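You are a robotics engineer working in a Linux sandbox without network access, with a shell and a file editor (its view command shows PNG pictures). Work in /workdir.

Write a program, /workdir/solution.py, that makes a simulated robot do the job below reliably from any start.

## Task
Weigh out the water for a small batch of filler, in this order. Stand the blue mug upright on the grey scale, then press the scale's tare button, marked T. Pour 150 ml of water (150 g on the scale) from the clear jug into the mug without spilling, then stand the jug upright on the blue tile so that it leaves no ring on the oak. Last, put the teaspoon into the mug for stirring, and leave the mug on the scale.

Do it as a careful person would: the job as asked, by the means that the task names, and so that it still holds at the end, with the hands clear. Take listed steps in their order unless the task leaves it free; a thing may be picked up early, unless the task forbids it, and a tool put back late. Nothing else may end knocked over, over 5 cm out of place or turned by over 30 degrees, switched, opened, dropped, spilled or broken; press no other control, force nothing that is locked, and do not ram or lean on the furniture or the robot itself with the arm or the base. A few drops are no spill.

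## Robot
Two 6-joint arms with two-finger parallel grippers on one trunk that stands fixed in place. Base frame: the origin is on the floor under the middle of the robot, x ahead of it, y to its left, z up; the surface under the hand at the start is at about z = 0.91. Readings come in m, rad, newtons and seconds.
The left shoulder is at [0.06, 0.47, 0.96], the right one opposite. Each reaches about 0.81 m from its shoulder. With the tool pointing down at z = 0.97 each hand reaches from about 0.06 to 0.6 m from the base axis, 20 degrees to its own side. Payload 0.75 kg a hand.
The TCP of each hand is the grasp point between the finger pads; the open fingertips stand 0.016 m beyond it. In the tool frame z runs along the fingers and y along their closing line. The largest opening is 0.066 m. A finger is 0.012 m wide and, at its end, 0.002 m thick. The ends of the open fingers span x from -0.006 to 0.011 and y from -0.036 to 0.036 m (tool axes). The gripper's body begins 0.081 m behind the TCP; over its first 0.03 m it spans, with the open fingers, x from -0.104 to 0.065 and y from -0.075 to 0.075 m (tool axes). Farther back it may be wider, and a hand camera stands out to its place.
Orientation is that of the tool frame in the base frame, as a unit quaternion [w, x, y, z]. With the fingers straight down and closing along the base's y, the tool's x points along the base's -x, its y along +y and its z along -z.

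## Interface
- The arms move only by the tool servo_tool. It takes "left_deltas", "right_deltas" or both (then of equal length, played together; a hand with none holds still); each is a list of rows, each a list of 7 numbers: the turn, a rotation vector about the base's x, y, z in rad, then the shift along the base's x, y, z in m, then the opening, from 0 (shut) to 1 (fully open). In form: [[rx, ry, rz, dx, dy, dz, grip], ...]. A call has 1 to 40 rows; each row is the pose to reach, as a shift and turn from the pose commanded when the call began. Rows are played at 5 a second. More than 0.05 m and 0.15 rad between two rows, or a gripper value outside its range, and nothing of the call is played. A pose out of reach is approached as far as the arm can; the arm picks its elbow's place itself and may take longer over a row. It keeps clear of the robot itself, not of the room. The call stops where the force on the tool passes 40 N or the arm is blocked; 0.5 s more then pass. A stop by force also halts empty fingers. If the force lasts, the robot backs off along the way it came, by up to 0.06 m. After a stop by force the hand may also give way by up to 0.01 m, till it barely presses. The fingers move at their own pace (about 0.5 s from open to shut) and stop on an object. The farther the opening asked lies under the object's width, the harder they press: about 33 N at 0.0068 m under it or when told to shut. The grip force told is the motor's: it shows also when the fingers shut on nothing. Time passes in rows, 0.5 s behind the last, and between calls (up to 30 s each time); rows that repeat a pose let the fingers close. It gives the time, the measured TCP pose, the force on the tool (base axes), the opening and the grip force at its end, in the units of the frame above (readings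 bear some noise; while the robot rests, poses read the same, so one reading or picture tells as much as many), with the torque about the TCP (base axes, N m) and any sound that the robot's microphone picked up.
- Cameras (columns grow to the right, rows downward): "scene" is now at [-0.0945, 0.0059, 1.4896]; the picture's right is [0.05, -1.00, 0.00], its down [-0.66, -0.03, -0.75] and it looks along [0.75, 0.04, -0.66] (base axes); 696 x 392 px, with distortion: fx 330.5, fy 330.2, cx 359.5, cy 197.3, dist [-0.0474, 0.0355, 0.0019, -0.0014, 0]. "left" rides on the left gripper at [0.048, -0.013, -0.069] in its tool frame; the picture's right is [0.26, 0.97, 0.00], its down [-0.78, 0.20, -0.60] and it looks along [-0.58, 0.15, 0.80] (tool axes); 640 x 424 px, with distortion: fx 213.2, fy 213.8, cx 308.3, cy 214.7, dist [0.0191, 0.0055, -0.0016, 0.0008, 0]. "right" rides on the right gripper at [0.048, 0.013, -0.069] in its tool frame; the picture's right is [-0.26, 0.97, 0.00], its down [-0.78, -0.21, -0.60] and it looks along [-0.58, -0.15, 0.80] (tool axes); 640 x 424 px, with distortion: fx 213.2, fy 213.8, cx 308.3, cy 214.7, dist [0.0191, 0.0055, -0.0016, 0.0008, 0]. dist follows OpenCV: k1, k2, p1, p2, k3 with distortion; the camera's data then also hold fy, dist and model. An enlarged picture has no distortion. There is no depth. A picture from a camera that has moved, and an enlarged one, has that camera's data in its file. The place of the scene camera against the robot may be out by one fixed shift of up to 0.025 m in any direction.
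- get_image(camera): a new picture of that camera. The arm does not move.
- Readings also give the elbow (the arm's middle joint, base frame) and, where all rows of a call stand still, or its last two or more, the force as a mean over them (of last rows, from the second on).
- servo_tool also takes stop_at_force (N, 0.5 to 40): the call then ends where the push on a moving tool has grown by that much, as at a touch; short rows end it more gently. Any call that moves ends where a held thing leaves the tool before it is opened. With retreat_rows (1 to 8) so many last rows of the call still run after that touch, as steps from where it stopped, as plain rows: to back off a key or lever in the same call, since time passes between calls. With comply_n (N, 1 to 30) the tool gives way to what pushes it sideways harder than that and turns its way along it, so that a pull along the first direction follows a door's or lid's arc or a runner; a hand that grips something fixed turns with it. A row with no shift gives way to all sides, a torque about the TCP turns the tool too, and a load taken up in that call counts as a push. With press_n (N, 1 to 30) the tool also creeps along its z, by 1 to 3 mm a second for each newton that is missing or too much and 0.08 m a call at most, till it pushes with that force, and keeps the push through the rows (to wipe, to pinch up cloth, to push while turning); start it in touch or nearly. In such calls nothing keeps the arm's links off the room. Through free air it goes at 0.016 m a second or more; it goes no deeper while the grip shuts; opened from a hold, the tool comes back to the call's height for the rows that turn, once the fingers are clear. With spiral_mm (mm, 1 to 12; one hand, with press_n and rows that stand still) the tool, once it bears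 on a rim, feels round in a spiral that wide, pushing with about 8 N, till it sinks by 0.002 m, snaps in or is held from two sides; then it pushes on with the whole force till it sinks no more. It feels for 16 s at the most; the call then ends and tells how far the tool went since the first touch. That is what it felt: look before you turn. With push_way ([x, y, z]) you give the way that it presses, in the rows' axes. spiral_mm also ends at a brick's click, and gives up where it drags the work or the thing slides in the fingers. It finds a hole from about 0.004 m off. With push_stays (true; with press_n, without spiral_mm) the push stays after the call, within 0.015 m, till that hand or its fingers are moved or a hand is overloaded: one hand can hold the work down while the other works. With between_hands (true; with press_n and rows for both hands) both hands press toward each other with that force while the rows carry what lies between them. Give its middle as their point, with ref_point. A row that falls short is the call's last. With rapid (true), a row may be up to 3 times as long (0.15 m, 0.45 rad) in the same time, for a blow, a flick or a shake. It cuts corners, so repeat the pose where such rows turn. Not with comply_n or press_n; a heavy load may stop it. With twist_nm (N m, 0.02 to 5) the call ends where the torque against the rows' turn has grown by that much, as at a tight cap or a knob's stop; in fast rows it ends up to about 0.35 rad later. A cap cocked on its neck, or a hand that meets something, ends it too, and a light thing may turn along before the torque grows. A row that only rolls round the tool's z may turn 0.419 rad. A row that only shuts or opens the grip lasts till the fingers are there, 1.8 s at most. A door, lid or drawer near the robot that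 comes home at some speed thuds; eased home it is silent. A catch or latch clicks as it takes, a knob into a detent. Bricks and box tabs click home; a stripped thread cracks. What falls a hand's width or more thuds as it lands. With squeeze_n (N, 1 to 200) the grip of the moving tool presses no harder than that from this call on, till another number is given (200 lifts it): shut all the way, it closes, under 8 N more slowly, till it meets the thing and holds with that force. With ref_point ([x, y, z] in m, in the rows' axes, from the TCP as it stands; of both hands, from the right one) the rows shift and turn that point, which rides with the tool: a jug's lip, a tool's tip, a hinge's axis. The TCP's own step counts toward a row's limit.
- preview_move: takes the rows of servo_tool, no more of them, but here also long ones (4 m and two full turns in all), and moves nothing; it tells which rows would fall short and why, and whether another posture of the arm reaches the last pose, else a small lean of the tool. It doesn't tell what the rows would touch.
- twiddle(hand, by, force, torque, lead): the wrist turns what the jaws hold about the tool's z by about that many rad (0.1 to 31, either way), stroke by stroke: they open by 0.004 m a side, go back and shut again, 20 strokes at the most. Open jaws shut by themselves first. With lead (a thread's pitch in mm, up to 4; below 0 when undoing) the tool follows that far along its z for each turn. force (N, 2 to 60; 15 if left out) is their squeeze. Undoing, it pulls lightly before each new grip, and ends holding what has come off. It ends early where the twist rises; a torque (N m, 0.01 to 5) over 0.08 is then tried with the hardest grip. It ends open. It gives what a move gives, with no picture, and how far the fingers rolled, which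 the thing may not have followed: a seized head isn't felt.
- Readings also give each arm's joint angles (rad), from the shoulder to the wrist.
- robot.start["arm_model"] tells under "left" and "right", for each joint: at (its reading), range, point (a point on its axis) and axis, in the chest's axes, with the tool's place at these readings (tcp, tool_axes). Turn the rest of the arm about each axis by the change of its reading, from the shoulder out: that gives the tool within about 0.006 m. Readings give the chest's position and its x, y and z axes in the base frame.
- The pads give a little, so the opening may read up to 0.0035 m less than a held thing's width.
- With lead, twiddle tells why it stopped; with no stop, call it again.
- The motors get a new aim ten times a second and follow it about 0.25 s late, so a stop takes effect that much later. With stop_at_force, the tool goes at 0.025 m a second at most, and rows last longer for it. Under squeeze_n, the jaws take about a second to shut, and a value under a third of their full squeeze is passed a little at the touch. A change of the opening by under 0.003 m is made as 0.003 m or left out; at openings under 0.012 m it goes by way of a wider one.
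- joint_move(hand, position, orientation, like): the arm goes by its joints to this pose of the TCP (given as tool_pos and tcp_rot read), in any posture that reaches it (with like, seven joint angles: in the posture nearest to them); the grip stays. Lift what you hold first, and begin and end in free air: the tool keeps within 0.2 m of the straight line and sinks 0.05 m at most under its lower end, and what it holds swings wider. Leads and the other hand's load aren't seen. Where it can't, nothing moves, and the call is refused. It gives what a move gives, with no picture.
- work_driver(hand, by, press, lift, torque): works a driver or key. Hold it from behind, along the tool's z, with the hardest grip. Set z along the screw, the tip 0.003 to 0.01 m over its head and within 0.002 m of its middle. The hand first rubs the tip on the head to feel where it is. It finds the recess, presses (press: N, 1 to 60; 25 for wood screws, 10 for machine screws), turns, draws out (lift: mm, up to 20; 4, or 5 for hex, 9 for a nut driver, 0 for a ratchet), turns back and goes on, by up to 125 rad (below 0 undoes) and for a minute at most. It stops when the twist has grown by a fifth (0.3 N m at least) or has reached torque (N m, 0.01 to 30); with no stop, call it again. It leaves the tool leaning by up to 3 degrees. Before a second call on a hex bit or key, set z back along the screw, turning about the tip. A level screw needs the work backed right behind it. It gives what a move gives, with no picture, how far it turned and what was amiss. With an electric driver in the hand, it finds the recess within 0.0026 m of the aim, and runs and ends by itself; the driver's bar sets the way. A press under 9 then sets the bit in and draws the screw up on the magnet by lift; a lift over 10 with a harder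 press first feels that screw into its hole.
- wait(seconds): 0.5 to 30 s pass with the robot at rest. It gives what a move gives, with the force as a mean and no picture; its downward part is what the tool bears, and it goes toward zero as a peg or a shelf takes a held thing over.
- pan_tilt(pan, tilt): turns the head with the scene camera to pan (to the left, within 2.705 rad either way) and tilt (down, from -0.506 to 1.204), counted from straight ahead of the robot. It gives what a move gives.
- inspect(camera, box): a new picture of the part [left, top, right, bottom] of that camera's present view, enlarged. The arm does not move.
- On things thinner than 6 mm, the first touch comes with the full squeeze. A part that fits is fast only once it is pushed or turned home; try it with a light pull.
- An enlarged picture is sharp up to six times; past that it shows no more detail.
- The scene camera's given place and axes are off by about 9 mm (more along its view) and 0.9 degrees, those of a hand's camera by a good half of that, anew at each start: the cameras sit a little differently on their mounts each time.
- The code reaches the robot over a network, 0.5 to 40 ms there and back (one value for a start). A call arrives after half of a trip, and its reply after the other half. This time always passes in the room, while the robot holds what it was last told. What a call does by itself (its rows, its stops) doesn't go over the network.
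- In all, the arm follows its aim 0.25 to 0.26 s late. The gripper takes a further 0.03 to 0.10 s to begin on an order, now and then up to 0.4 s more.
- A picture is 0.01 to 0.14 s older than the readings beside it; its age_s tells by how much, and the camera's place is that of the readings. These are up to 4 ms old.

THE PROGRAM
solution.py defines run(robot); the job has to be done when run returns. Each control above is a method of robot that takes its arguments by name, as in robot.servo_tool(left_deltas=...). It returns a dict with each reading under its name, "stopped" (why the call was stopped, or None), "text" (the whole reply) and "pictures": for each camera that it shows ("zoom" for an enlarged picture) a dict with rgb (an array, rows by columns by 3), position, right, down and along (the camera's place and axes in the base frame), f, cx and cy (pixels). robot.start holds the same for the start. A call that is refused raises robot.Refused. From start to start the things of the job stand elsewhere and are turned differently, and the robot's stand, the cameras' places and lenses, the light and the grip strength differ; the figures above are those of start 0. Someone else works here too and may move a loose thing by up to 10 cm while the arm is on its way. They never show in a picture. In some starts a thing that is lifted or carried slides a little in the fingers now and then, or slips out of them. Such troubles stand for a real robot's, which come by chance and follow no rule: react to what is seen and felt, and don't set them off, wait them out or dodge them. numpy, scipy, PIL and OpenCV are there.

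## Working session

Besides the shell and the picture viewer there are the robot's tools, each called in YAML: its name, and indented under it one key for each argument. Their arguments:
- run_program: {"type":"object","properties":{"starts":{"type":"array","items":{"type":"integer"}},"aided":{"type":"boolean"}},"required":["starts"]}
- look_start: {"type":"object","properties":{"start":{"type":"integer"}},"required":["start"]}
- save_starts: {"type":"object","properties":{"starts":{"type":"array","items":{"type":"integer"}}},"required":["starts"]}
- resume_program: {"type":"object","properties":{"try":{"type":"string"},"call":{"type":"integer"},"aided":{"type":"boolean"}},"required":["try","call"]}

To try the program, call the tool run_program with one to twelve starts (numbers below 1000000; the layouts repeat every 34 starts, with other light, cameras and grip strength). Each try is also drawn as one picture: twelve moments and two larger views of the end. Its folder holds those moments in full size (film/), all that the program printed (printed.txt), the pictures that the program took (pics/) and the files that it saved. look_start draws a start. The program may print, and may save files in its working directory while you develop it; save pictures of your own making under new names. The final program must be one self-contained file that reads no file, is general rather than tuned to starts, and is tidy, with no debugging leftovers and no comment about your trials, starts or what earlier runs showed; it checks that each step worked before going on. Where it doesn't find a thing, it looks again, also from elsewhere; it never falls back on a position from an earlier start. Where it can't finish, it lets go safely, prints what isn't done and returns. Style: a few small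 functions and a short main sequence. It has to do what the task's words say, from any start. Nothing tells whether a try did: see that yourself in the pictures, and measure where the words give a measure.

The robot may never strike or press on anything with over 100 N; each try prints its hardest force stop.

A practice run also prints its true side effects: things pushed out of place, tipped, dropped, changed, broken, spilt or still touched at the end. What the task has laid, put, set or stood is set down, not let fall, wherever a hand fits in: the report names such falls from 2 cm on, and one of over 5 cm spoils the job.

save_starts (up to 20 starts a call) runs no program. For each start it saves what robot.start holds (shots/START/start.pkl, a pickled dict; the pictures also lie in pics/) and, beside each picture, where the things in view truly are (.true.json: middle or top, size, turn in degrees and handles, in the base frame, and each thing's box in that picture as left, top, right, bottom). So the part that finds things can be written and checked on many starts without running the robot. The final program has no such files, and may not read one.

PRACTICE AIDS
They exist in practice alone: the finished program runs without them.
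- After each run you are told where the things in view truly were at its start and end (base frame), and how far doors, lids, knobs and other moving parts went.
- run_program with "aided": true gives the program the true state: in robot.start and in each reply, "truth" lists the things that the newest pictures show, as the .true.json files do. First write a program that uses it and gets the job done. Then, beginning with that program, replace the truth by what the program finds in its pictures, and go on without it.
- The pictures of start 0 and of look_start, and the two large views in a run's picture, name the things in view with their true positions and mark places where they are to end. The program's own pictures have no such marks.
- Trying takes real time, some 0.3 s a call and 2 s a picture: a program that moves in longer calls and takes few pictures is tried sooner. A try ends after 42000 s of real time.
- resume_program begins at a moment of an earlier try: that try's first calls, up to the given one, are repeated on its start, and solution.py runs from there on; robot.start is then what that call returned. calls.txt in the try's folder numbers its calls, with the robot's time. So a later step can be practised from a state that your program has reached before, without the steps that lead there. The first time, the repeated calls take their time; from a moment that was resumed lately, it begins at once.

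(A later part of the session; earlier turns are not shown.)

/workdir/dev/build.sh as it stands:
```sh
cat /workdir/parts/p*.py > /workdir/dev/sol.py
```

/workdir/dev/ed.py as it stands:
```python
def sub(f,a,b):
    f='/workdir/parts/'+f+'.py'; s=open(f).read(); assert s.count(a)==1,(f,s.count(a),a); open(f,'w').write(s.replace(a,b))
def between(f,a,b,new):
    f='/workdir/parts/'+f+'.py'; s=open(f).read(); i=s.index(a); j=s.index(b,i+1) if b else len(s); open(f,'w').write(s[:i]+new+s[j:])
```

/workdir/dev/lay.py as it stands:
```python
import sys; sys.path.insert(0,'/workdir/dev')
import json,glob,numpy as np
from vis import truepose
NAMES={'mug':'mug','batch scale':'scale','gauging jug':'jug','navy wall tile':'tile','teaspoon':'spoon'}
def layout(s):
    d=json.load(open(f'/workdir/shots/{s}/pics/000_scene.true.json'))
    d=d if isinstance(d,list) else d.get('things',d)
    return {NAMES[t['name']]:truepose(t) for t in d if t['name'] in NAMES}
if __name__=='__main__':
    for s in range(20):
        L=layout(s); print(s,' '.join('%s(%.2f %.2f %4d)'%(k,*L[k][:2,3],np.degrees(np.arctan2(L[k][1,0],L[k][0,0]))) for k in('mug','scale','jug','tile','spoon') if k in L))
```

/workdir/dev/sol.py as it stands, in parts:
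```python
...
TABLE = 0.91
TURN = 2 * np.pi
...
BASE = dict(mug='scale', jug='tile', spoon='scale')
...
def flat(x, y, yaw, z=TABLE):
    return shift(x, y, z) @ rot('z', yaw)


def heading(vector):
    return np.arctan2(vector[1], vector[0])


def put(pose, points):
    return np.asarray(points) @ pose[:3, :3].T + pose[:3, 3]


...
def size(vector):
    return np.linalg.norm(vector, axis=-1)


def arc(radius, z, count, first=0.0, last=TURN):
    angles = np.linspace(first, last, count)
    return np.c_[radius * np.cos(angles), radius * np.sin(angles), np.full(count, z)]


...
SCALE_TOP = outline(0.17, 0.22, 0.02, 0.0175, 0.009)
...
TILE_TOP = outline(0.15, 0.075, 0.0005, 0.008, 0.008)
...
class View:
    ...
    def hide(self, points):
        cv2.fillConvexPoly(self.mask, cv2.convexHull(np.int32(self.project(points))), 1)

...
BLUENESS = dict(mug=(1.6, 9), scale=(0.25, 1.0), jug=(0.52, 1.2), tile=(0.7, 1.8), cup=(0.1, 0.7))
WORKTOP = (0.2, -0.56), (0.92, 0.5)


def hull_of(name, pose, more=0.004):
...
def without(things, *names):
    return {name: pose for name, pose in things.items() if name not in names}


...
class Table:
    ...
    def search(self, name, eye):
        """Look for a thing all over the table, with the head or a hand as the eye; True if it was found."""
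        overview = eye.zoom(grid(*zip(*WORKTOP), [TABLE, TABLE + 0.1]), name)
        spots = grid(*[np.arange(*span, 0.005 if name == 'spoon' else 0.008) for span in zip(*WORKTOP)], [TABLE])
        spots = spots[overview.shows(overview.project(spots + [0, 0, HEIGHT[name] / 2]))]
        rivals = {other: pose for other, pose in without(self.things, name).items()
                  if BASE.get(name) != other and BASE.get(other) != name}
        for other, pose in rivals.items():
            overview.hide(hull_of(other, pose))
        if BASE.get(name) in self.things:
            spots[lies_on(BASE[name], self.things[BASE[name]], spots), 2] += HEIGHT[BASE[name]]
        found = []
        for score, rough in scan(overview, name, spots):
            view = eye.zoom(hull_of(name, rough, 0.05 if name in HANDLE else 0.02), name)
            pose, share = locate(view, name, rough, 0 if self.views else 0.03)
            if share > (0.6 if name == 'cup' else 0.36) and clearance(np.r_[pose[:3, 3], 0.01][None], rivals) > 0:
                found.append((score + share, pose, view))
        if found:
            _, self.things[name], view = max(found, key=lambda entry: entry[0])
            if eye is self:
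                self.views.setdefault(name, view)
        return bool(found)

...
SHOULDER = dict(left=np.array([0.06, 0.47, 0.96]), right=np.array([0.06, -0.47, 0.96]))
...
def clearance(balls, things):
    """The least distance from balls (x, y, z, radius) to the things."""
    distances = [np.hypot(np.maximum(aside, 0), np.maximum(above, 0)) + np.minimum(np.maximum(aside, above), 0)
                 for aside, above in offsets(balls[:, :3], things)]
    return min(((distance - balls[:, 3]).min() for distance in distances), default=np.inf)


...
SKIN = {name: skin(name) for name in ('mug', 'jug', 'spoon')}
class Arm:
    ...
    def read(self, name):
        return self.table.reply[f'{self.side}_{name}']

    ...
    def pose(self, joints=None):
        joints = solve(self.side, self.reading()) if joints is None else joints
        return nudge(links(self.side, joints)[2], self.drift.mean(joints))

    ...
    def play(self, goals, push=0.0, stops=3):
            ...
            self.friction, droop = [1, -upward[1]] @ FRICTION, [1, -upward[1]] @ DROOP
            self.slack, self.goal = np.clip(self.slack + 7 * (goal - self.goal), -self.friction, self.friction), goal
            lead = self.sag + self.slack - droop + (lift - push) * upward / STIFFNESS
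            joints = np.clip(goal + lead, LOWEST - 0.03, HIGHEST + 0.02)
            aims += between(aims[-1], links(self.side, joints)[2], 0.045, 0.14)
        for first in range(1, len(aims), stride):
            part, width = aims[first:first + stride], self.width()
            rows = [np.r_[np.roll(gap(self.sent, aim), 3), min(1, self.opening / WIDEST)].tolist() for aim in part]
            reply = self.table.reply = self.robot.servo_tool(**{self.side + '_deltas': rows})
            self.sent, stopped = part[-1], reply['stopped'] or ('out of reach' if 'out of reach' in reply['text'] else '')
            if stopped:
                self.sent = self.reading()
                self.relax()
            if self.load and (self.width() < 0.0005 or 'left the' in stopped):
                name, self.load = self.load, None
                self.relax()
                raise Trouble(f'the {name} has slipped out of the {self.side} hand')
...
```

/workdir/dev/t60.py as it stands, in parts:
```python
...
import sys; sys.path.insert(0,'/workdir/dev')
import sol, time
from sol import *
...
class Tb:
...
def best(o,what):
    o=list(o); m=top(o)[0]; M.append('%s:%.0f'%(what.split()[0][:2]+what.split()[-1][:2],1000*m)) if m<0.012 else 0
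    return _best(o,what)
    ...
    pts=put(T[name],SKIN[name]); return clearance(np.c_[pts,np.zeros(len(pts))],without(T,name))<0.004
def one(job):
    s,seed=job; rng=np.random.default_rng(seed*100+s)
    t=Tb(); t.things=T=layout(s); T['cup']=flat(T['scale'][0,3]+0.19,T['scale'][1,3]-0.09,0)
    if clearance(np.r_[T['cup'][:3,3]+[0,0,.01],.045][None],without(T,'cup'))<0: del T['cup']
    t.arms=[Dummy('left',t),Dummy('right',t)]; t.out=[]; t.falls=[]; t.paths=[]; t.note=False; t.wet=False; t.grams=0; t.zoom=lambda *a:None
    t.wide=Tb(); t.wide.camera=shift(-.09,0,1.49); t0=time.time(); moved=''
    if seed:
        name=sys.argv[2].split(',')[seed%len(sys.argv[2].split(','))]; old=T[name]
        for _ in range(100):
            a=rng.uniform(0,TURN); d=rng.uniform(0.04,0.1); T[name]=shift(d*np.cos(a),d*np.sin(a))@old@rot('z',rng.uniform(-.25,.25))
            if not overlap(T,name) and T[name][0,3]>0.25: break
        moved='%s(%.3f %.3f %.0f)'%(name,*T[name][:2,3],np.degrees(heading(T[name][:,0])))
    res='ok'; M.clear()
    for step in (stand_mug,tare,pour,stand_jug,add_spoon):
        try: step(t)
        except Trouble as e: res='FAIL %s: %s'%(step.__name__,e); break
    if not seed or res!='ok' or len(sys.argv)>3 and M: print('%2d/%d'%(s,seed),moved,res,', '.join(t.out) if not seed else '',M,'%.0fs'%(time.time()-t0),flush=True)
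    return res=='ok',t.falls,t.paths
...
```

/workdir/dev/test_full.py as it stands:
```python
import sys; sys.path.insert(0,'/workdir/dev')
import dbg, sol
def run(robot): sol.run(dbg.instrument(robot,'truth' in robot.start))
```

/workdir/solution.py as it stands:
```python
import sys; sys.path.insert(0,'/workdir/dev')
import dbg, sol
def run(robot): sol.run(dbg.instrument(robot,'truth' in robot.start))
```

```bash
cd /workdir; cat > /tmp/e1.py <<'EOF'
import sys; sys.path.insert(0,'dev')
from ed import *
sub('p3','''        if BASE.get(name) in self.things:
''','''        if name == 'spoon' and self.wet:
            overview.hide(put(self.things['mug'], OVER_MUG))
        if BASE.get(name) in self.things:
''')
sub('p3',"WORKTOP = (0.2, -0.56), (0.92, 0.5)\n","WORKTOP = (0.2, -0.56), (0.92, 0.5)\nOVER_MUG = np.vstack([arc(0.04, 0.095, 16), arc(0.075, 0.155, 16)])  # where a spoon may stick out of it\n")
sub('p3',"if share > (0.6 if name == 'cup' else 0.36) and clearance(np.r_[pose[:3, 3], 0.01][None], rivals) > 0:",
"if share > dict(cup=0.6, spoon=0.48).get(name, 0.36) and clearance(np.c_[pose[None, :3, 3], 0.01], rivals) > 0:")
EOF
python /tmp/e1.py; sh dev/build.sh; python -c "
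import numpy as np; print(np.c_[np.eye(4)[None,:3,3],0.01])"; OMP_NUM_THREADS=1 python dev/t60.py "[0]" | sed -E 's/n[0-9]+ [0-9]+\/[0-9]+,? ?//g'
```

```text
[[0.   0.   0.   0.01]]
 0/0  ok r mug p0.75, l jug p0.50 loop+1.72, r spoon p1.40 ['prbu:12'] 6s
 1/0  ok r mug p0.75, r mug p0.60, l jug p1.20, l jug p0.35 loop-1.92, r spoon p1.40 ['taju:8', 'popo:8'] 9s
 2/0  ok r mug p1.20, r mug p0.60, l jug p0.70 loop-1.72, l spoon p1.40 [] 15s
 3/0  ok r mug p0.90, l jug p1.20, l jug p0.35 loop-1.72, r spoon p1.40 [] 12s
 4/0  ok r mug p1.20, r mug p0.75, l jug p0.35 loop-1.72, l spoon p1.57 [] 8s
 5/0  ok r mug p0.75, l jug p1.20, l jug p0.50 loop-1.72, r spoon p1.40 [] 11s
 7/0  ok r mug p0.90, l jug p0.50 loop+1.72, r spoon p1.40 [] 7s
 6/0  ok r mug p1.45, r mug p0.75, l jug p0.70 loop+1.72, l spoon p1.40 [] 13s
 9/0  ok r mug p1.05, r mug p0.75, l jug p0.70 loop-1.92, l spoon p1.57 [] 8s
 8/0  ok r mug p1.20, r mug p0.60, l jug p1.20, l jug p0.35 loop-1.72, r spoon p1.20 ['tasp:12', 'remu:12'] 14s
10/0  ok r mug p0.90, l jug p0.50 loop-1.72, l spoon p1.40 [] 5s
11/0  ok r mug p0.75, l jug p0.50 loop-1.72, r spoon p1.40 [] 7s
12/0  ok r mug p0.90, l jug p0.35 loop-1.72, r spoon p1.57 [] 8s
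13/0  ok r mug p1.05, l jug p1.20, l jug p0.35 loop-1.72, r spoon p1.40 [] 9s
14/0  ok r mug p0.90, l jug p1.45, l jug p0.50 loop-1.72, l spoon p1.00 [] 11s
16/0  ok r mug p0.90, l jug p0.35 loop+1.72, r spoon p1.40 [] 7s
15/0  ok r mug p1.20, l jug p1.45, l jug p0.50 loop-1.72, r spoon p1.40 [] 15s
18/0  ok r mug p0.60, l jug p0.35 loop-1.92, l spoon p1.40 ['taju:12', 'popo:12'] 4s
17/0  ok r mug p1.05, r mug p0.75, l jug p1.20, l jug p0.35 loop-1.72, r spoon p1.40 [] 11s
19/0  ok r mug p1.20, l jug p1.20, l jug p0.35 loop-1.72, r spoon p1.40 [] 11s
20 of 20 falls mean 30 >50: 0.03 >70: 0.00 n 79
```

```bash
cd /workdir; python - <<'EOF'
s=open('dev/t60.py').read()
s=s.replace("    t=Tb(); t.things=T=layout(s);","    t=Tb(); t.things=T=mixed(s,rng) if seed and sys.argv[2]=='mix' else layout(s);")
s=s.replace("    if seed:\n        name=","    if seed and sys.argv[2]=='mix': moved=' '.join('%s(%.2f %.2f %.0f)'%(n[:2],*P[:2,3],np.degrees(heading(P[:,0]))) for n,P in T.items() if n!='cup')\n    elif seed:\n        name=")
s=s.replace("def one(job):","""LAY=[layout(k) for k in range(20)]
def points(n,P): return put(P,SKIN[n] if n in SKIN else SCALE_TOP if n=='scale' else TILE_TOP)
def mixed(s,rng):
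    while True:
        c=LAY[s]['scale'][:2,3]+rng.normal(size=2)*0.015; T={'scale':flat(*c,rng.uniform(0,TURN) if rng.random()<.5 else rng.normal(-1.57,.2))}
        for n in('mug','jug','tile','spoon'):
            L=LAY[rng.integers(20)]; T[n]=flat(*(c+L[n][:2,3]-L['scale'][:2,3]+rng.normal(size=2)*0.01),rng.uniform(0,TURN))
        ok=all(clearance(np.c_[p,np.zeros(len(p))],without(T,n))>0.02 and p[:,0].min()>0.21 for n in T for p in [points(n,T[n])*[1,1,0]+[0,0,TABLE]])
        if ok and size((T['tile'][:3,3]-SHOULDER['left'])[:2])<0.78 and size((T['mug'][:3,3]-SHOULDER['right'])[:2])<0.72: return T
def one(job):""")
s=s.replace("if m<0.012 else 0","if m<0.007 else 0").replace("import sol, time","import sol, time, os; os.nice(5)")
open('dev/t60.py','w').write(s)
EOF
cp dev/test_full.py solution.py; (OMP_NUM_THREADS=1 python dev/t60.py "range(1,9)" mix v > /tmp/mix.txt 2>&1 &) ; sleep 45; cat /tmp/mix.txt
```

```text
 4/1 sc(0.66 -0.00 45) mu(0.71 -0.23 149) ju(0.51 0.17 24) ti(0.72 0.28 79) sp(0.41 0.08 96) FAIL tare: there is no way to press the tare button  ['prbu:-1000'] 1s
 5/1 sc(0.60 0.01 94) mu(0.47 -0.19 -51) ju(0.42 0.20 56) ti(0.68 0.27 -164) sp(0.38 -0.06 -41) ok  ['prbu:5'] 9s
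 8/1 sc(0.67 0.01 126) mu(0.73 -0.27 -38) ju(0.57 0.35 -168) ti(0.73 0.29 -0) sp(0.44 -0.02 80) ok  ['prbu:3'] 8s
```

run_program:
  starts: [19,17,108,109,110,111,112,113,114,115,116,117]
  aided: true

```text
start 19: the program ran to its end; ended at 406 s after 398 calls; force stops 0; side effects: none; picture: runs/054_start19/film.png
truly, at the start (base frame, m): mug middle [0.448, -0.417, 0.957], turned 116.0 degrees; batch scale middle [0.537, -0.168, 0.919], turned -104.0 degrees; batch scale tare button middle [0.44, -0.201, 0.929], slid to -0.0 (shut 0.0, open 0.002); gauging jug middle [0.377, 0.064, 0.97], turned -9.0 degrees; navy wall tile middle [0.644, 0.009, 0.914], turned -8.0 degrees; teaspoon middle [0.332, -0.351, 0.917], turned 100.0 degrees
truly, at the end (base frame, m): mug middle [0.513, -0.106, 0.975], turned 121.0 degrees; batch scale middle [0.537, -0.168, 0.919], turned -104.0 degrees; batch scale tare button middle [0.44, -0.201, 0.929], slid to -0.0 (shut 0.0, open 0.002); gauging jug middle [0.638, 0.035, 0.978], turned 106.0 degrees; navy wall tile middle [0.644, 0.009, 0.914], turned -8.0 degrees; teaspoon middle [0.543, -0.112, 1.0], turned -162.0 degrees
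truly, parts that move: batch scale tare button slides from 0 (shut) to 2 (open) mm: -0 at the start, -0 to 2 on the way, -0 at the end
Trying to pour the water: the handle of the jug points elsewhere.
Trying to pour the water: the handle of the jug points elsewhere.
Done, with 152 g of water in the mug.

start 17: the program ran to its end; ended at 485 s after 466 calls; force stops 0; side effects: none; picture: runs/054_start17/film.png
truly, at the start (base frame, m): mug middle [0.672, -0.342, 0.957], turned 56.0 degrees; batch scale middle [0.615, -0.1, 0.919], turned -90.0 degrees; batch scale tare button middle [0.529, -0.155, 0.929], slid to -0.0 (shut 0.0, open 0.002); gauging jug middle [0.432, 0.082, 0.97], turned -165.0 degrees; navy wall tile middle [0.755, 0.182, 0.914], turned 162.0 degrees; teaspoon middle [0.445, -0.257, 0.917], turned -100.0 degrees
truly, at the end (base frame, m): mug middle [0.571, -0.066, 0.975], turned -164.0 degrees; batch scale middle [0.615, -0.1, 0.919], turned -90.0 degrees; batch scale tare button middle [0.529, -0.155, 0.929], slid to -0.0 (shut 0.0, open 0.002); gauging jug middle [0.725, 0.205, 0.978], turned 114.0 degrees; navy wall tile middle [0.755, 0.182, 0.914], turned 162.0 degrees; teaspoon middle [0.603, -0.043, 0.999], turned -117.0 degrees
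truly, parts that move: batch scale tare button slides from 0 (shut) to 2 (open) mm: -0 at the start, -0 to 2 on the way, -0 at the end
Trying to stand the mug on the scale: the mug is no longer where it was.
Done, with 151 g of water in the mug.

start 108: the program ran to its end; ended at 420 s after 415 calls; force stops 0; side effects: none; picture: runs/054_start108/film.png
truly, at the start (base frame, m): mug middle [0.309, -0.169, 0.957], turned 173.0 degrees; batch scale middle [0.455, 0.1, 0.919], turned -90.0 degrees; batch scale tare button middle [0.369, 0.045, 0.929], slid to -0.0 (shut 0.0, open 0.002); gauging jug middle [0.3, 0.328, 0.97], turned -46.0 degrees; navy wall tile middle [0.543, 0.265, 0.914], turned -170.0 degrees; teaspoon middle [0.3, 0.103, 0.917], turned 76.0 degrees
truly, at the end (base frame, m): mug middle [0.469, 0.086, 0.975], turned -105.0 degrees; batch scale middle [0.455, 0.1, 0.919], turned -90.0 degrees; batch scale tare button middle [0.369, 0.045, 0.929], slid to -0.0 (shut 0.0, open 0.002); gauging jug middle [0.528, 0.247, 0.978], turned -120.0 degrees; navy wall tile middle [0.543, 0.265, 0.914], turned -170.0 degrees; teaspoon middle [0.495, 0.095, 1.0], turned 147.0 degrees
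truly, parts that move: batch scale tare button slides from 0 (shut) to 2 (open) mm: -0 at the start, -0 to 2 on the way, -0 at the end
Trying to pour the water: the mug is no longer where it was.
Done, with 154 g of water in the mug.

start 109: the program ran to its end; ended at 283 s after 285 calls; force stops 0; side effects: none; picture: runs/054_start109/film.png
truly, at the start (base frame, m): mug middle [0.484, -0.277, 0.957], turned -44.0 degrees; batch scale middle [0.537, -0.001, 0.919], turned -89.0 degrees; batch scale tare button middle [0.452, -0.058, 0.929], slid to -0.0 (shut 0.0, open 0.002); gauging jug middle [0.372, 0.188, 0.97], turned 155.0 degrees; navy wall tile middle [0.603, 0.272, 0.914], turned 38.0 degrees; teaspoon middle [0.335, 0.042, 0.917], turned 97.0 degrees
truly, at the end (base frame, m): mug middle [0.55, -0.06, 0.975], turned -58.0 degrees; batch scale middle [0.537, -0.001, 0.919], turned -89.0 degrees; batch scale tare button middle [0.452, -0.058, 0.929], slid to -0.0 (shut 0.0, open 0.002); gauging jug middle [0.579, 0.264, 0.978], turned -165.0 degrees; navy wall tile middle [0.603, 0.272, 0.914], turned 38.0 degrees; teaspoon middle [0.565, -0.043, 1.001], turned -174.0 degrees
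truly, parts that move: batch scale tare button slides from 0 (shut) to 2 (open) mm: -0 at the start, -0 to 2 on the way, -0 at the end
Done, with 153 g of water in the mug.

start 110: the program ran to its end; ended at 430 s after 413 calls; force stops 0; side effects: spilled 9 ml or g; something was spilt; picture: runs/054_start110/film.png
truly, at the start (base frame, m): mug middle [0.496, -0.168, 0.957], turned 86.0 degrees; batch scale middle [0.63, 0.006, 0.919], turned -90.0 degrees; batch scale tare button middle [0.544, -0.049, 0.929], slid to -0.0 (shut 0.0, open 0.002); gauging jug middle [0.462, 0.188, 0.97], turned 52.0 degrees; navy wall tile middle [0.673, 0.277, 0.914], turned -18.0 degrees; teaspoon middle [0.39, -0.03, 0.917], turned 78.0 degrees
truly, at the end (base frame, m): mug middle [0.618, 0.019, 0.975], turned 119.0 degrees; batch scale middle [0.63, 0.006, 0.919], turned -90.0 degrees; batch scale tare button middle [0.544, -0.049, 0.929], slid to -0.0 (shut 0.0, open 0.002); gauging jug middle [0.654, 0.294, 0.978], turned 126.0 degrees; navy wall tile middle [0.673, 0.277, 0.914], turned -18.0 degrees; teaspoon middle [0.606, -0.003, 0.998], turned 25.0 degrees
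truly, parts that move: batch scale tare button slides from 0 (shut) to 2 (open) mm: -0 at the start, -0 to 2 on the way, -0 at the end
Trying to stand the mug on the scale: the mug is no longer where it was.
Trying to pour the water: the jug has slid in the left hand.
Trying to pour the water: the jug has slid in the left hand.
Done, with 151 g of water in the mug.

start 111: the program ran to its end; ended at 332 s after 333 calls; force stops 2, the hardest at 40 N; side effects: none; picture: runs/054_start111/film.png
truly, at the start (base frame, m): mug middle [0.566, -0.098, 0.957], turned 1.0 degrees; batch scale middle [0.555, 0.09, 0.919], turned -158.0 degrees; batch scale tare button middle [0.472, 0.149, 0.929], slid to -0.0 (shut 0.0, open 0.002); gauging jug middle [0.38, 0.384, 0.97], turned 88.0 degrees; navy wall tile middle [0.682, 0.332, 0.914], turned -4.0 degrees; teaspoon middle [0.316, 0.06, 0.917], turned 145.0 degrees
truly, at the end (base frame, m): mug middle [0.53, 0.016, 0.975], turned -114.0 degrees; batch scale middle [0.555, 0.09, 0.919], turned -158.0 degrees; batch scale tare button middle [0.472, 0.149, 0.929], slid to -0.0 (shut 0.0, open 0.002); gauging jug middle [0.685, 0.351, 0.978], turned 73.0 degrees; navy wall tile middle [0.682, 0.332, 0.914], turned -4.0 degrees; teaspoon middle [0.551, 0.014, 0.999], turned 119.0 degrees
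truly, parts that move: batch scale tare button slides from 0 (shut) to 2 (open) mm: -0 at the start, -0 to 2 on the way, -0 at the end
Done, with 149 g of water in the mug.

start 112: the program ran to its end; ended at 304 s after 305 calls; force stops 0; side effects: none; picture: runs/054_start112/film.png
truly, at the start (base frame, m): mug middle [0.521, -0.221, 0.957], turned -173.0 degrees; batch scale middle [0.542, -0.028, 0.919], turned -77.0 degrees; batch scale tare button middle [0.471, -0.101, 0.929], slid to -0.0 (shut 0.0, open 0.002); gauging jug middle [0.4, 0.346, 0.97], turned 105.0 degrees; navy wall tile middle [0.577, 0.346, 0.914], turned 73.0 degrees; teaspoon middle [0.306, 0.04, 0.917], turned 175.0 degrees
truly, at the end (base frame, m): mug middle [0.541, -0.031, 0.975], turned -152.0 degrees; batch scale middle [0.542, -0.028, 0.919], turned -77.0 degrees; batch scale tare button middle [0.471, -0.101, 0.929], slid to -0.0 (shut 0.0, open 0.002); gauging jug middle [0.565, 0.364, 0.978], turned 115.0 degrees; navy wall tile middle [0.577, 0.346, 0.914], turned 73.0 degrees; teaspoon middle [0.579, -0.033, 1.0], turned 149.0 degrees
truly, parts that move: batch scale tare button slides from 0 (shut) to 2 (open) mm: -0 at the start, -0 to 2 on the way, -0 at the end
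Trying to stand the mug on the scale: the mug is no longer where it was.
Done, with 148 g of water in the mug.

start 113: the program ran to its end; ended at 328 s after 299 calls; force stops 0; side effects: none; picture: runs/054_start113/film.png
truly, at the start (base frame, m): mug middle [0.475, -0.155, 0.957], turned -171.0 degrees; batch scale middle [0.568, 0.038, 0.919], turned 106.0 degrees; batch scale tare button middle [0.636, 0.114, 0.929], slid to -0.0 (shut 0.0, open 0.002); gauging jug middle [0.381, 0.263, 0.97], turned 55.0 degrees; navy wall tile middle [0.695, 0.281, 0.914], turned -87.0 degrees; teaspoon middle [0.345, -0.004, 0.917], turned 123.0 degrees
truly, at the end (base frame, m): mug middle [0.549, 0.027, 0.975], turned -149.0 degrees; batch scale middle [0.568, 0.038, 0.919], turned 106.0 degrees; batch scale tare button middle [0.636, 0.114, 0.929], slid to -0.0 (shut 0.0, open 0.002); gauging jug middle [0.703, 0.293, 0.978], turned 58.0 degrees; navy wall tile middle [0.695, 0.281, 0.914], turned -87.0 degrees; teaspoon middle [0.58, 0.057, 1.002], turned -129.0 degrees
truly, parts that move: batch scale tare button slides from 0 (shut) to 2 (open) mm: -0 at the start, -0 to 2 on the way, -0 at the end
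Done, with 149 g of water in the mug.

start 114: the program ran to its end; ended at 632 s after 602 calls; force stops 0; side effects: none; picture: runs/054_start114/film.png
truly, at the start (base frame, m): mug middle [0.544, -0.248, 0.957], turned -139.0 degrees; batch scale middle [0.584, -0.027, 0.919], turned 163.0 degrees; batch scale tare button middle [0.557, 0.071, 0.929], slid to -0.0 (shut 0.0, open 0.002); gauging jug middle [0.403, 0.348, 0.97], turned 134.0 degrees; navy wall tile middle [0.756, 0.264, 0.914], turned 1.0 degrees; teaspoon middle [0.411, -0.065, 0.917], turned 118.0 degrees
truly, at the end (base frame, m): mug middle [0.57, -0.052, 0.975], turned -137.0 degrees; batch scale middle [0.584, -0.027, 0.919], turned 163.0 degrees; batch scale tare button middle [0.557, 0.071, 0.929], slid to -0.0 (shut 0.0, open 0.002); gauging jug middle [0.741, 0.282, 0.978], turned 117.0 degrees; navy wall tile middle [0.756, 0.264, 0.914], turned 1.0 degrees; teaspoon middle [0.607, -0.03, 1.001], turned -173.0 degrees
truly, parts that move: batch scale tare button slides from 0 (shut) to 2 (open) mm: -0 at the start, -0 to 2 on the way, -0 at the end
Trying to pour the water: the jug has slid in the left hand.
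Trying to put the teaspoon into the mug: the spoon is no longer where it was.
Trying to put the teaspoon into the mug: the spoon is not in the mug.
Trying to put the teaspoon into the mug: there is no way to take the spoon.
Trying to put the teaspoon into the mug: there is no way to take the spoon.
Trying to put the teaspoon into the mug: the spoon is no longer where it was.
Trying to put the teaspoon into the mug: the spoon is no longer where it was.
Trying to put the teaspoon into the mug: the spoon is no longer where it was.
Trying to put the teaspoon into the mug: the spoon is no longer where it was.
Not done: put the teaspoon into the mug

start 115: the program ran to its end; ended at 367 s after 362 calls; force stops 0; side effects: none; picture: runs/054_start115/film.png
truly, at the start (base frame, m): mug middle [0.615, -0.343, 0.957], turned 26.0 degrees; batch scale middle [0.544, -0.098, 0.919], turned 6.0 degrees; batch scale tare button middle [0.607, -0.178, 0.929], slid to -0.0 (shut 0.0, open 0.002); gauging jug middle [0.513, 0.166, 0.97], turned -31.0 degrees; navy wall tile middle [0.681, 0.158, 0.914], turned -180.0 degrees; teaspoon middle [0.389, -0.174, 0.917], turned 112.0 degrees
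truly, at the end (base frame, m): mug middle [0.551, -0.083, 0.975], turned 21.0 degrees; batch scale middle [0.544, -0.098, 0.919], turned 6.0 degrees; batch scale tare button middle [0.607, -0.178, 0.929], slid to -0.0 (shut 0.0, open 0.002); gauging jug middle [0.675, 0.182, 0.978], turned 97.0 degrees; navy wall tile middle [0.681, 0.158, 0.914], turned -180.0 degrees; teaspoon middle [0.545, -0.07, 0.999], turned -116.0 degrees
truly, parts that move: batch scale tare button slides from 0 (shut) to 2 (open) mm: -0 at the start, -0 to 2 on the way, -0 at the end
Trying to stand the mug on the scale: the mug is no longer where it was.
Done, with 151 g of water in the mug.

start 116: the program ran to its end; ended at 341 s after 334 calls; force stops 0; side effects: none; picture: runs/054_start116/film.png
truly, at the start (base frame, m): mug middle [0.375, -0.242, 0.957], turned -115.0 degrees; batch scale middle [0.526, -0.039, 0.919], turned 8.0 degrees; gauging jug middle [0.313, 0.162, 0.97], turned 150.0 degrees; navy wall tile middle [0.611, 0.272, 0.914], turned 88.0 degrees; teaspoon middle [0.383, -0.076, 0.917], turned -96.0 degrees
truly, at the end (base frame, m): mug middle [0.508, -0.034, 0.975], turned -155.0 degrees; batch scale middle [0.526, -0.039, 0.919], turned 8.0 degrees; batch scale tare button middle [0.592, -0.117, 0.929], slid to -0.0 (shut 0.0, open 0.002); gauging jug middle [0.601, 0.288, 0.978], turned 112.0 degrees; navy wall tile middle [0.611, 0.272, 0.914], turned 88.0 degrees; teaspoon middle [0.515, -0.006, 0.998], turned -59.0 degrees
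truly, parts that move: batch scale tare button slides from 0 (shut) to 2 (open) mm: -0 at the start, -0 to 2 on the way, -0 at the end
Trying to stand the mug on the scale: the mug is no longer where it was.
Done, with 151 g of water in the mug.

start 117: the program ran to its end; ended at 437 s after 465 calls; force stops 0; side effects: none; picture: runs/054_start117/film.png
truly, at the start (base frame, m): mug middle [0.462, -0.336, 0.957], turned 90.0 degrees; batch scale middle [0.438, -0.09, 0.919], turned 6.0 degrees; batch scale tare button middle [0.501, -0.17, 0.929], slid to -0.0 (shut 0.0, open 0.002); gauging jug middle [0.353, 0.131, 0.97], turned -51.0 degrees; navy wall tile middle [0.642, 0.173, 0.914], turned 151.0 degrees; teaspoon middle [0.289, -0.157, 0.917], turned 87.0 degrees
truly, at the end (base frame, m): mug middle [0.437, -0.057, 0.975], turned 97.0 degrees; batch scale middle [0.438, -0.09, 0.919], turned 6.0 degrees; batch scale tare button middle [0.501, -0.17, 0.929], slid to -0.0 (shut 0.0, open 0.002); gauging jug middle [0.635, 0.154, 0.978], turned -112.0 degrees; navy wall tile middle [0.642, 0.173, 0.914], turned 152.0 degrees; teaspoon middle [0.466, -0.063, 1.003], turned -158.0 degrees
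truly, parts that move: batch scale tare button slides from 0 (shut) to 2 (open) mm: -0 at the start, -0 to 2 on the way, -0 at the end
Trying to put the teaspoon into the mug: the spoon is not in the mug.
Trying to put the teaspoon into the mug: there is no way to take the spoon.
Trying to put the teaspoon into the mug: there is no way to take the spoon.
Trying to put the teaspoon into the mug: there is no way to take the spoon.
Trying to put the teaspoon into the mug: there is no way to take the spoon.
Trying to put the teaspoon into the mug: there is no way to take the spoon.
Trying to put the teaspoon into the mug: there is no way to take the spoon.
Trying to put the teaspoon into the mug: there is no way to take the spoon.
Not done: put the teaspoon into the mug
```

```bash
cd /workdir; awk '/STEP pour/{f=1} /STEP stand the jug/{f=0} f' runs/054_start110/log.txt | grep -E ">>|track|spin|update (jug|mug)|H\[|read_d| w[0-9]\.| w1[0-9]\." | sed -E 's/servo_tool //; s/ F\[[^]]*\]//; s/-- read_display/D/' | tr -s ' ' | cut -c1-90 | awk '/^ D/{printf " %s",$3; next} {printf "\n%s",$0}' > /tmp/l.txt; wc -l /tmp/l.txt; grep -n ">>" /tmp/l.txt | tr '\n' ' '; awk '/>> take jug/{c++} c>=2' /tmp/l.txt | awk '{a[NR]=$0} END{for(i=1;i<=NR;i++) if(a[i]~/>>|track|spin/||a[i-1]~/>>|track|spin/||a[i]~/t[4-9][0-9] f/) print a[i]}' | head -120
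```

```text
116 /tmp/l.txt
4: >> bring_round jug 5: >> take jug 11: >> set_down 27: >> release 29: >> take jug 36: >> recover 37: >> put_back 39: >> set_down 41: >> recover 42: >> put_back 44: >> set_down 52: >> release 58: >> take jug 82: >> stream  >> take jug
 -- spin jug (450 175 910 y109 t0) (450 175 910 y109 t0)
190 t233.5 l n1 p[431.3 253.6 989.2] w9.0
 -- track 7 (452 177 930 y111 t2) ERR [ 1.4 -0.7 -1.7] yaw 111 tilt 1
 -- update mug True (628 9 928 y120 t0)
 >> recover
 >> put_back
 -- track 27 (472 179 937 y101 t12) ERR [-1.5 0.3 3.5] yaw 104 tilt 14
 >> set_down
200 t241.7 l n3 p[ 452.8 257.6 1019.3] w8.7 H[ 23 -62 4] t7 f930
 >> recover
 >> put_back
 -- track 6 (464 182 937 y108 t7) ERR [1.2 0. 0.8] yaw 109 tilt 7
 >> set_down
204 t244.8 l n3 p[ 429.6 257.3 1011. ] w8.7 H[ 23 -62 4] t1 f930
 -- track 2 (451 174 932 y109 t1) ERR [0.3 0.3 0.4] yaw 110 tilt 0
209 t248.3 l n2 p[ 427.7 254.2 1002.9] w8.7 H[ 23 -62 4] t1 f922
 >> release
217 t264.6 r n3 p[ 294.3 -514. 1196.3] w0.0
 >> take jug
 -- spin jug (450 177 910 y111 t0) (450 177 910 y111 t0)
240 t285.8 l n1 p[428. 254.5 990.3] w9.3
 -- track 10 (440 180 929 y112 t6) ERR [-3.1 -1.4 1.1] yaw 109 tilt 2
 -- update mug True (628 9 928 y120 t0)
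 -- track 11 (674 107 957 y96 t3) ERR [2.2 1. 1.1] yaw 92 tilt 2
260 t303.1 l n3 p[ 671.2 178.2 1052.1] w8.7 H[ 21 -62 9] t6 f961
 -- track 7 (666 115 1002 y98 t28) ERR [-1.7 0.4 1.3] yaw 93 tilt 29
269 t310.4 l n3 p[ 658.5 143.8 1114.6] w8.7 H[ 17 -59 8] t35 f980
 >> stream
271 t312.1 l n1 p[ 657.5 139.4 1116.1] w8.7 H[ 16 -59 8] t37 f979 0
275 t313.8 l n1 p[ 655.8 134.6 1120.4] w8.7 H[ 15 -59 8] t40 f981 0
277 t314.6 l n1 p[ 654.8 133.3 1120.7] w8.7 H[ 15 -58 8] t41 f981 0
279 t315.5 l n1 p[ 654.1 130.9 1123.7] w8.7 H[ 15 -58 8] t43 f982 0
281 t316.3 l n1 p[ 653.4 129.1 1125.5] w8.7 H[ 15 -58 8] t44 f984 0
283 t317.1 l n1 p[ 652.7 126.5 1127.5] w8.7 H[ 14 -58 8] t46 f985 0
285 t317.9 l n1 p[ 651.1 123.9 1129.7] w8.7 H[ 14 -57 8] t47 f987 0
287 t318.7 l n1 p[ 650. 121.8 1131.1] w8.7 H[ 15 -57 8] t49 f987 0
289 t319.5 l n1 p[ 648.5 119.1 1132. ] w8.7 H[ 15 -57 8] t50 f988 0
291 t320.3 l n1 p[ 649. 117.5 1132.3] w8.7 H[ 14 -57 8] t52 f988 0
293 t321.2 l n1 p[ 647.1 116. 1133.5] w8.7 H[ 14 -57 9] t53 f989 0
295 t322.0 l n1 p[ 646.9 114.6 1134.7] w8.7 H[ 13 -56 9] t55 f990 0
297 t322.8 l n1 p[ 646.6 113.1 1136.1] w8.7 H[ 13 -56 8] t56 f991 0
299 t323.6 l n1 p[ 646.4 111.6 1135.6] w8.7 H[ 13 -56 8] t57 f990 0
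301 t324.6 l n1 p[ 645.5 109.8 1136.9] w8.1 H[ 14 -56 3] t58 f992 3
303 t325.4 l n1 p[ 645.1 108.1 1135.7] w8.1 H[ 14 -56 3] t59 f991 10
305 t326.2 l n1 p[ 643.7 105.7 1136.9] w8.1 H[ 14 -55 3] t61 f992 19
307 t327.0 l n1 p[ 643.7 104. 1139.6] w8.1 H[ 14 -55 3] t62 f995 29
309 t327.8 l n1 p[ 642.6 102. 1140.6] w8.1 H[ 14 -55 4] t64 f997 42
311 t328.6 l n1 p[ 642.1 100.7 1142.2] w8.1 H[ 13 -55 3] t65 f999 55
313 t329.4 l n1 p[ 640.9 98.6 1143.6] w8.1 H[ 13 -55 4] t67 f1000 68
315 t330.2 l n1 p[ 640.4 96.5 1143.5] w8.1 H[ 13 -54 4] t68 f1000 83
317 t331.0 l n1 p[ 640.2 95.5 1144.9] w8.1 H[ 13 -54 4] t70 f1002 96
319 t331.8 l n1 p[ 638.8 93.1 1146.3] w8.1 H[ 13 -54 4] t71 f1006 109
321 t332.6 l n1 p[ 637.4 90.6 1147.8] w8.1 H[ 13 -54 3] t73 f1008 124
323 t333.4 l n1 p[ 637.4 88.2 1147.2] w8.1 H[ 12 -53 3] t74 f1008 134
325 t335.3 l n2 p[ 642. 102.6 1136.6] w8.1 H[ 14 -55 3] t63 f992 151
328 t338.5 l n3 p[ 646.2 112.5 1130.8] w8.1 H[ 14 -57 3] t53 f986
329 t339.7 l n3 p[ 652. 125.8 1122.1] w8.1 H[ 16 -58 2] t44 f981
```

```bash
cd /workdir; ls runs/054_start110/film; ls runs/054_start110/pics | grep png | awk -F_ '$1>=262 && $1<=345' | tr '\n' ' '; cat dev/montage.py; sed -n 29,50p /tmp/l.txt
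```

```text
00_0s.png
01_27s.png
02_58s.png
03_90s.png
04_106s.png
05_142s.png
06_186s.png
07_237s.png
08_262s.png
09_309s.png
10_377s.png
11_430s.png
262_zoom.png 263_left.png 266_left.png 267_zoom.png 268_scene.png 269_zoom.png 279_zoom.png 280_left.png 281_left.png 282_zoom.png 283_scene.png 289_zoom.png 290_left.png 291_zoom.png 292_scene.png 296_zoom.png 298_zoom.png 300_zoom.png 302_zoom.png 304_zoom.png 306_zoom.png 308_zoom.png 310_zoom.png 312_zoom.png 314_zoom.png 316_zoom.png 318_zoom.png 320_zoom.png 322_zoom.png 324_zoom.png 326_zoom.png 328_zoom.png 331_zoom.png 333_zoom.png 335_zoom.png 337_zoom.png 339_zoom.png 341_zoom.png 343_zoom.png 345_zoom.png import sys, cv2, numpy as np
def montage(files,out,cols=2,scale=1.0,labels=None):
    ims=[]
    for i,f in enumerate(files):
        im=cv2.imread(f) if isinstance(f,str) else f.copy()
        if scale!=1: im=cv2.resize(im,None,fx=scale,fy=scale,interpolation=cv2.INTER_AREA if scale<1 else cv2.INTER_CUBIC)
        lab=labels[i] if labels else (f[-34:] if isinstance(f,str) else str(i))
        cv2.putText(im,lab,(4,14),cv2.FONT_HERSHEY_SIMPLEX,0.45,(0,255,255),1)
        ims.append(im)
    h=max(i.shape[0] for i in ims); w=max(i.shape[1] for i in ims)
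    rows=(len(ims)+cols-1)//cols
    M=np.zeros((rows*h,cols*w,3),np.uint8)
    for i,im in enumerate(ims):
        M[i//cols*h:i//cols*h+im.shape[0],i%cols*w:i%cols*w+im.shape[1]]=im
    cv2.imwrite(out,M)
if __name__=='__main__':
    montage(sys.argv[4:],sys.argv[1],int(sys.argv[2]),float(sys.argv[3]))
 >> take jug
 -- spin jug (450 175 910 y109 t0) (450 175 910 y109 t0)
190 t233.5 l n1 p[431.3 253.6 989.2] w9.0
191 t234.7 l n3 p[ 432.7 252.9 1010.3] w9.0 H[ 17 -61 9] t2 f928
 -- track 7 (452 177 930 y111 t2) ERR [ 1.4 -0.7 -1.7] yaw 111 tilt 1
 -- update mug True (628 9 928 y120 t0)
196 t238.4 l n3 p[ 477.1 255.2 1020.1] w15.9 H[ 34 -52 10] t19 f906
 >> recover
 >> put_back
 -- track 27 (472 179 937 y101 t12) ERR [-1.5 0.3 3.5] yaw 104 tilt 14
 >> set_down
200 t241.7 l n3 p[ 452.8 257.6 1019.3] w8.7 H[ 23 -62 4] t7 f930
 >> recover
 >> put_back
 -- track 6 (464 182 937 y108 t7) ERR [1.2 0. 0.8] yaw 109 tilt 7
 >> set_down
204 t244.8 l n3 p[ 429.6 257.3 1011. ] w8.7 H[ 23 -62 4] t1 f930
205 t245.5 l n1 p[ 428.9 253.9 1009.4] w8.7 H[ 23 -62 4] t0 f930
 -- track 2 (451 174 932 y109 t1) ERR [0.3 0.3 0.4] yaw 110 tilt 0
209 t248.3 l n2 p[ 427.7 254.2 1002.9] w8.7 H[ 23 -62 4] t1 f922
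210 t249.0 l n1 p[426.9 254.1 993.9] w8.7 H[ 23 -62 4] t1 f913
211 t249.8 l n1 p[426.7 254.4 990.8] w8.7 H[ 23 -62 3] t1 f910
```

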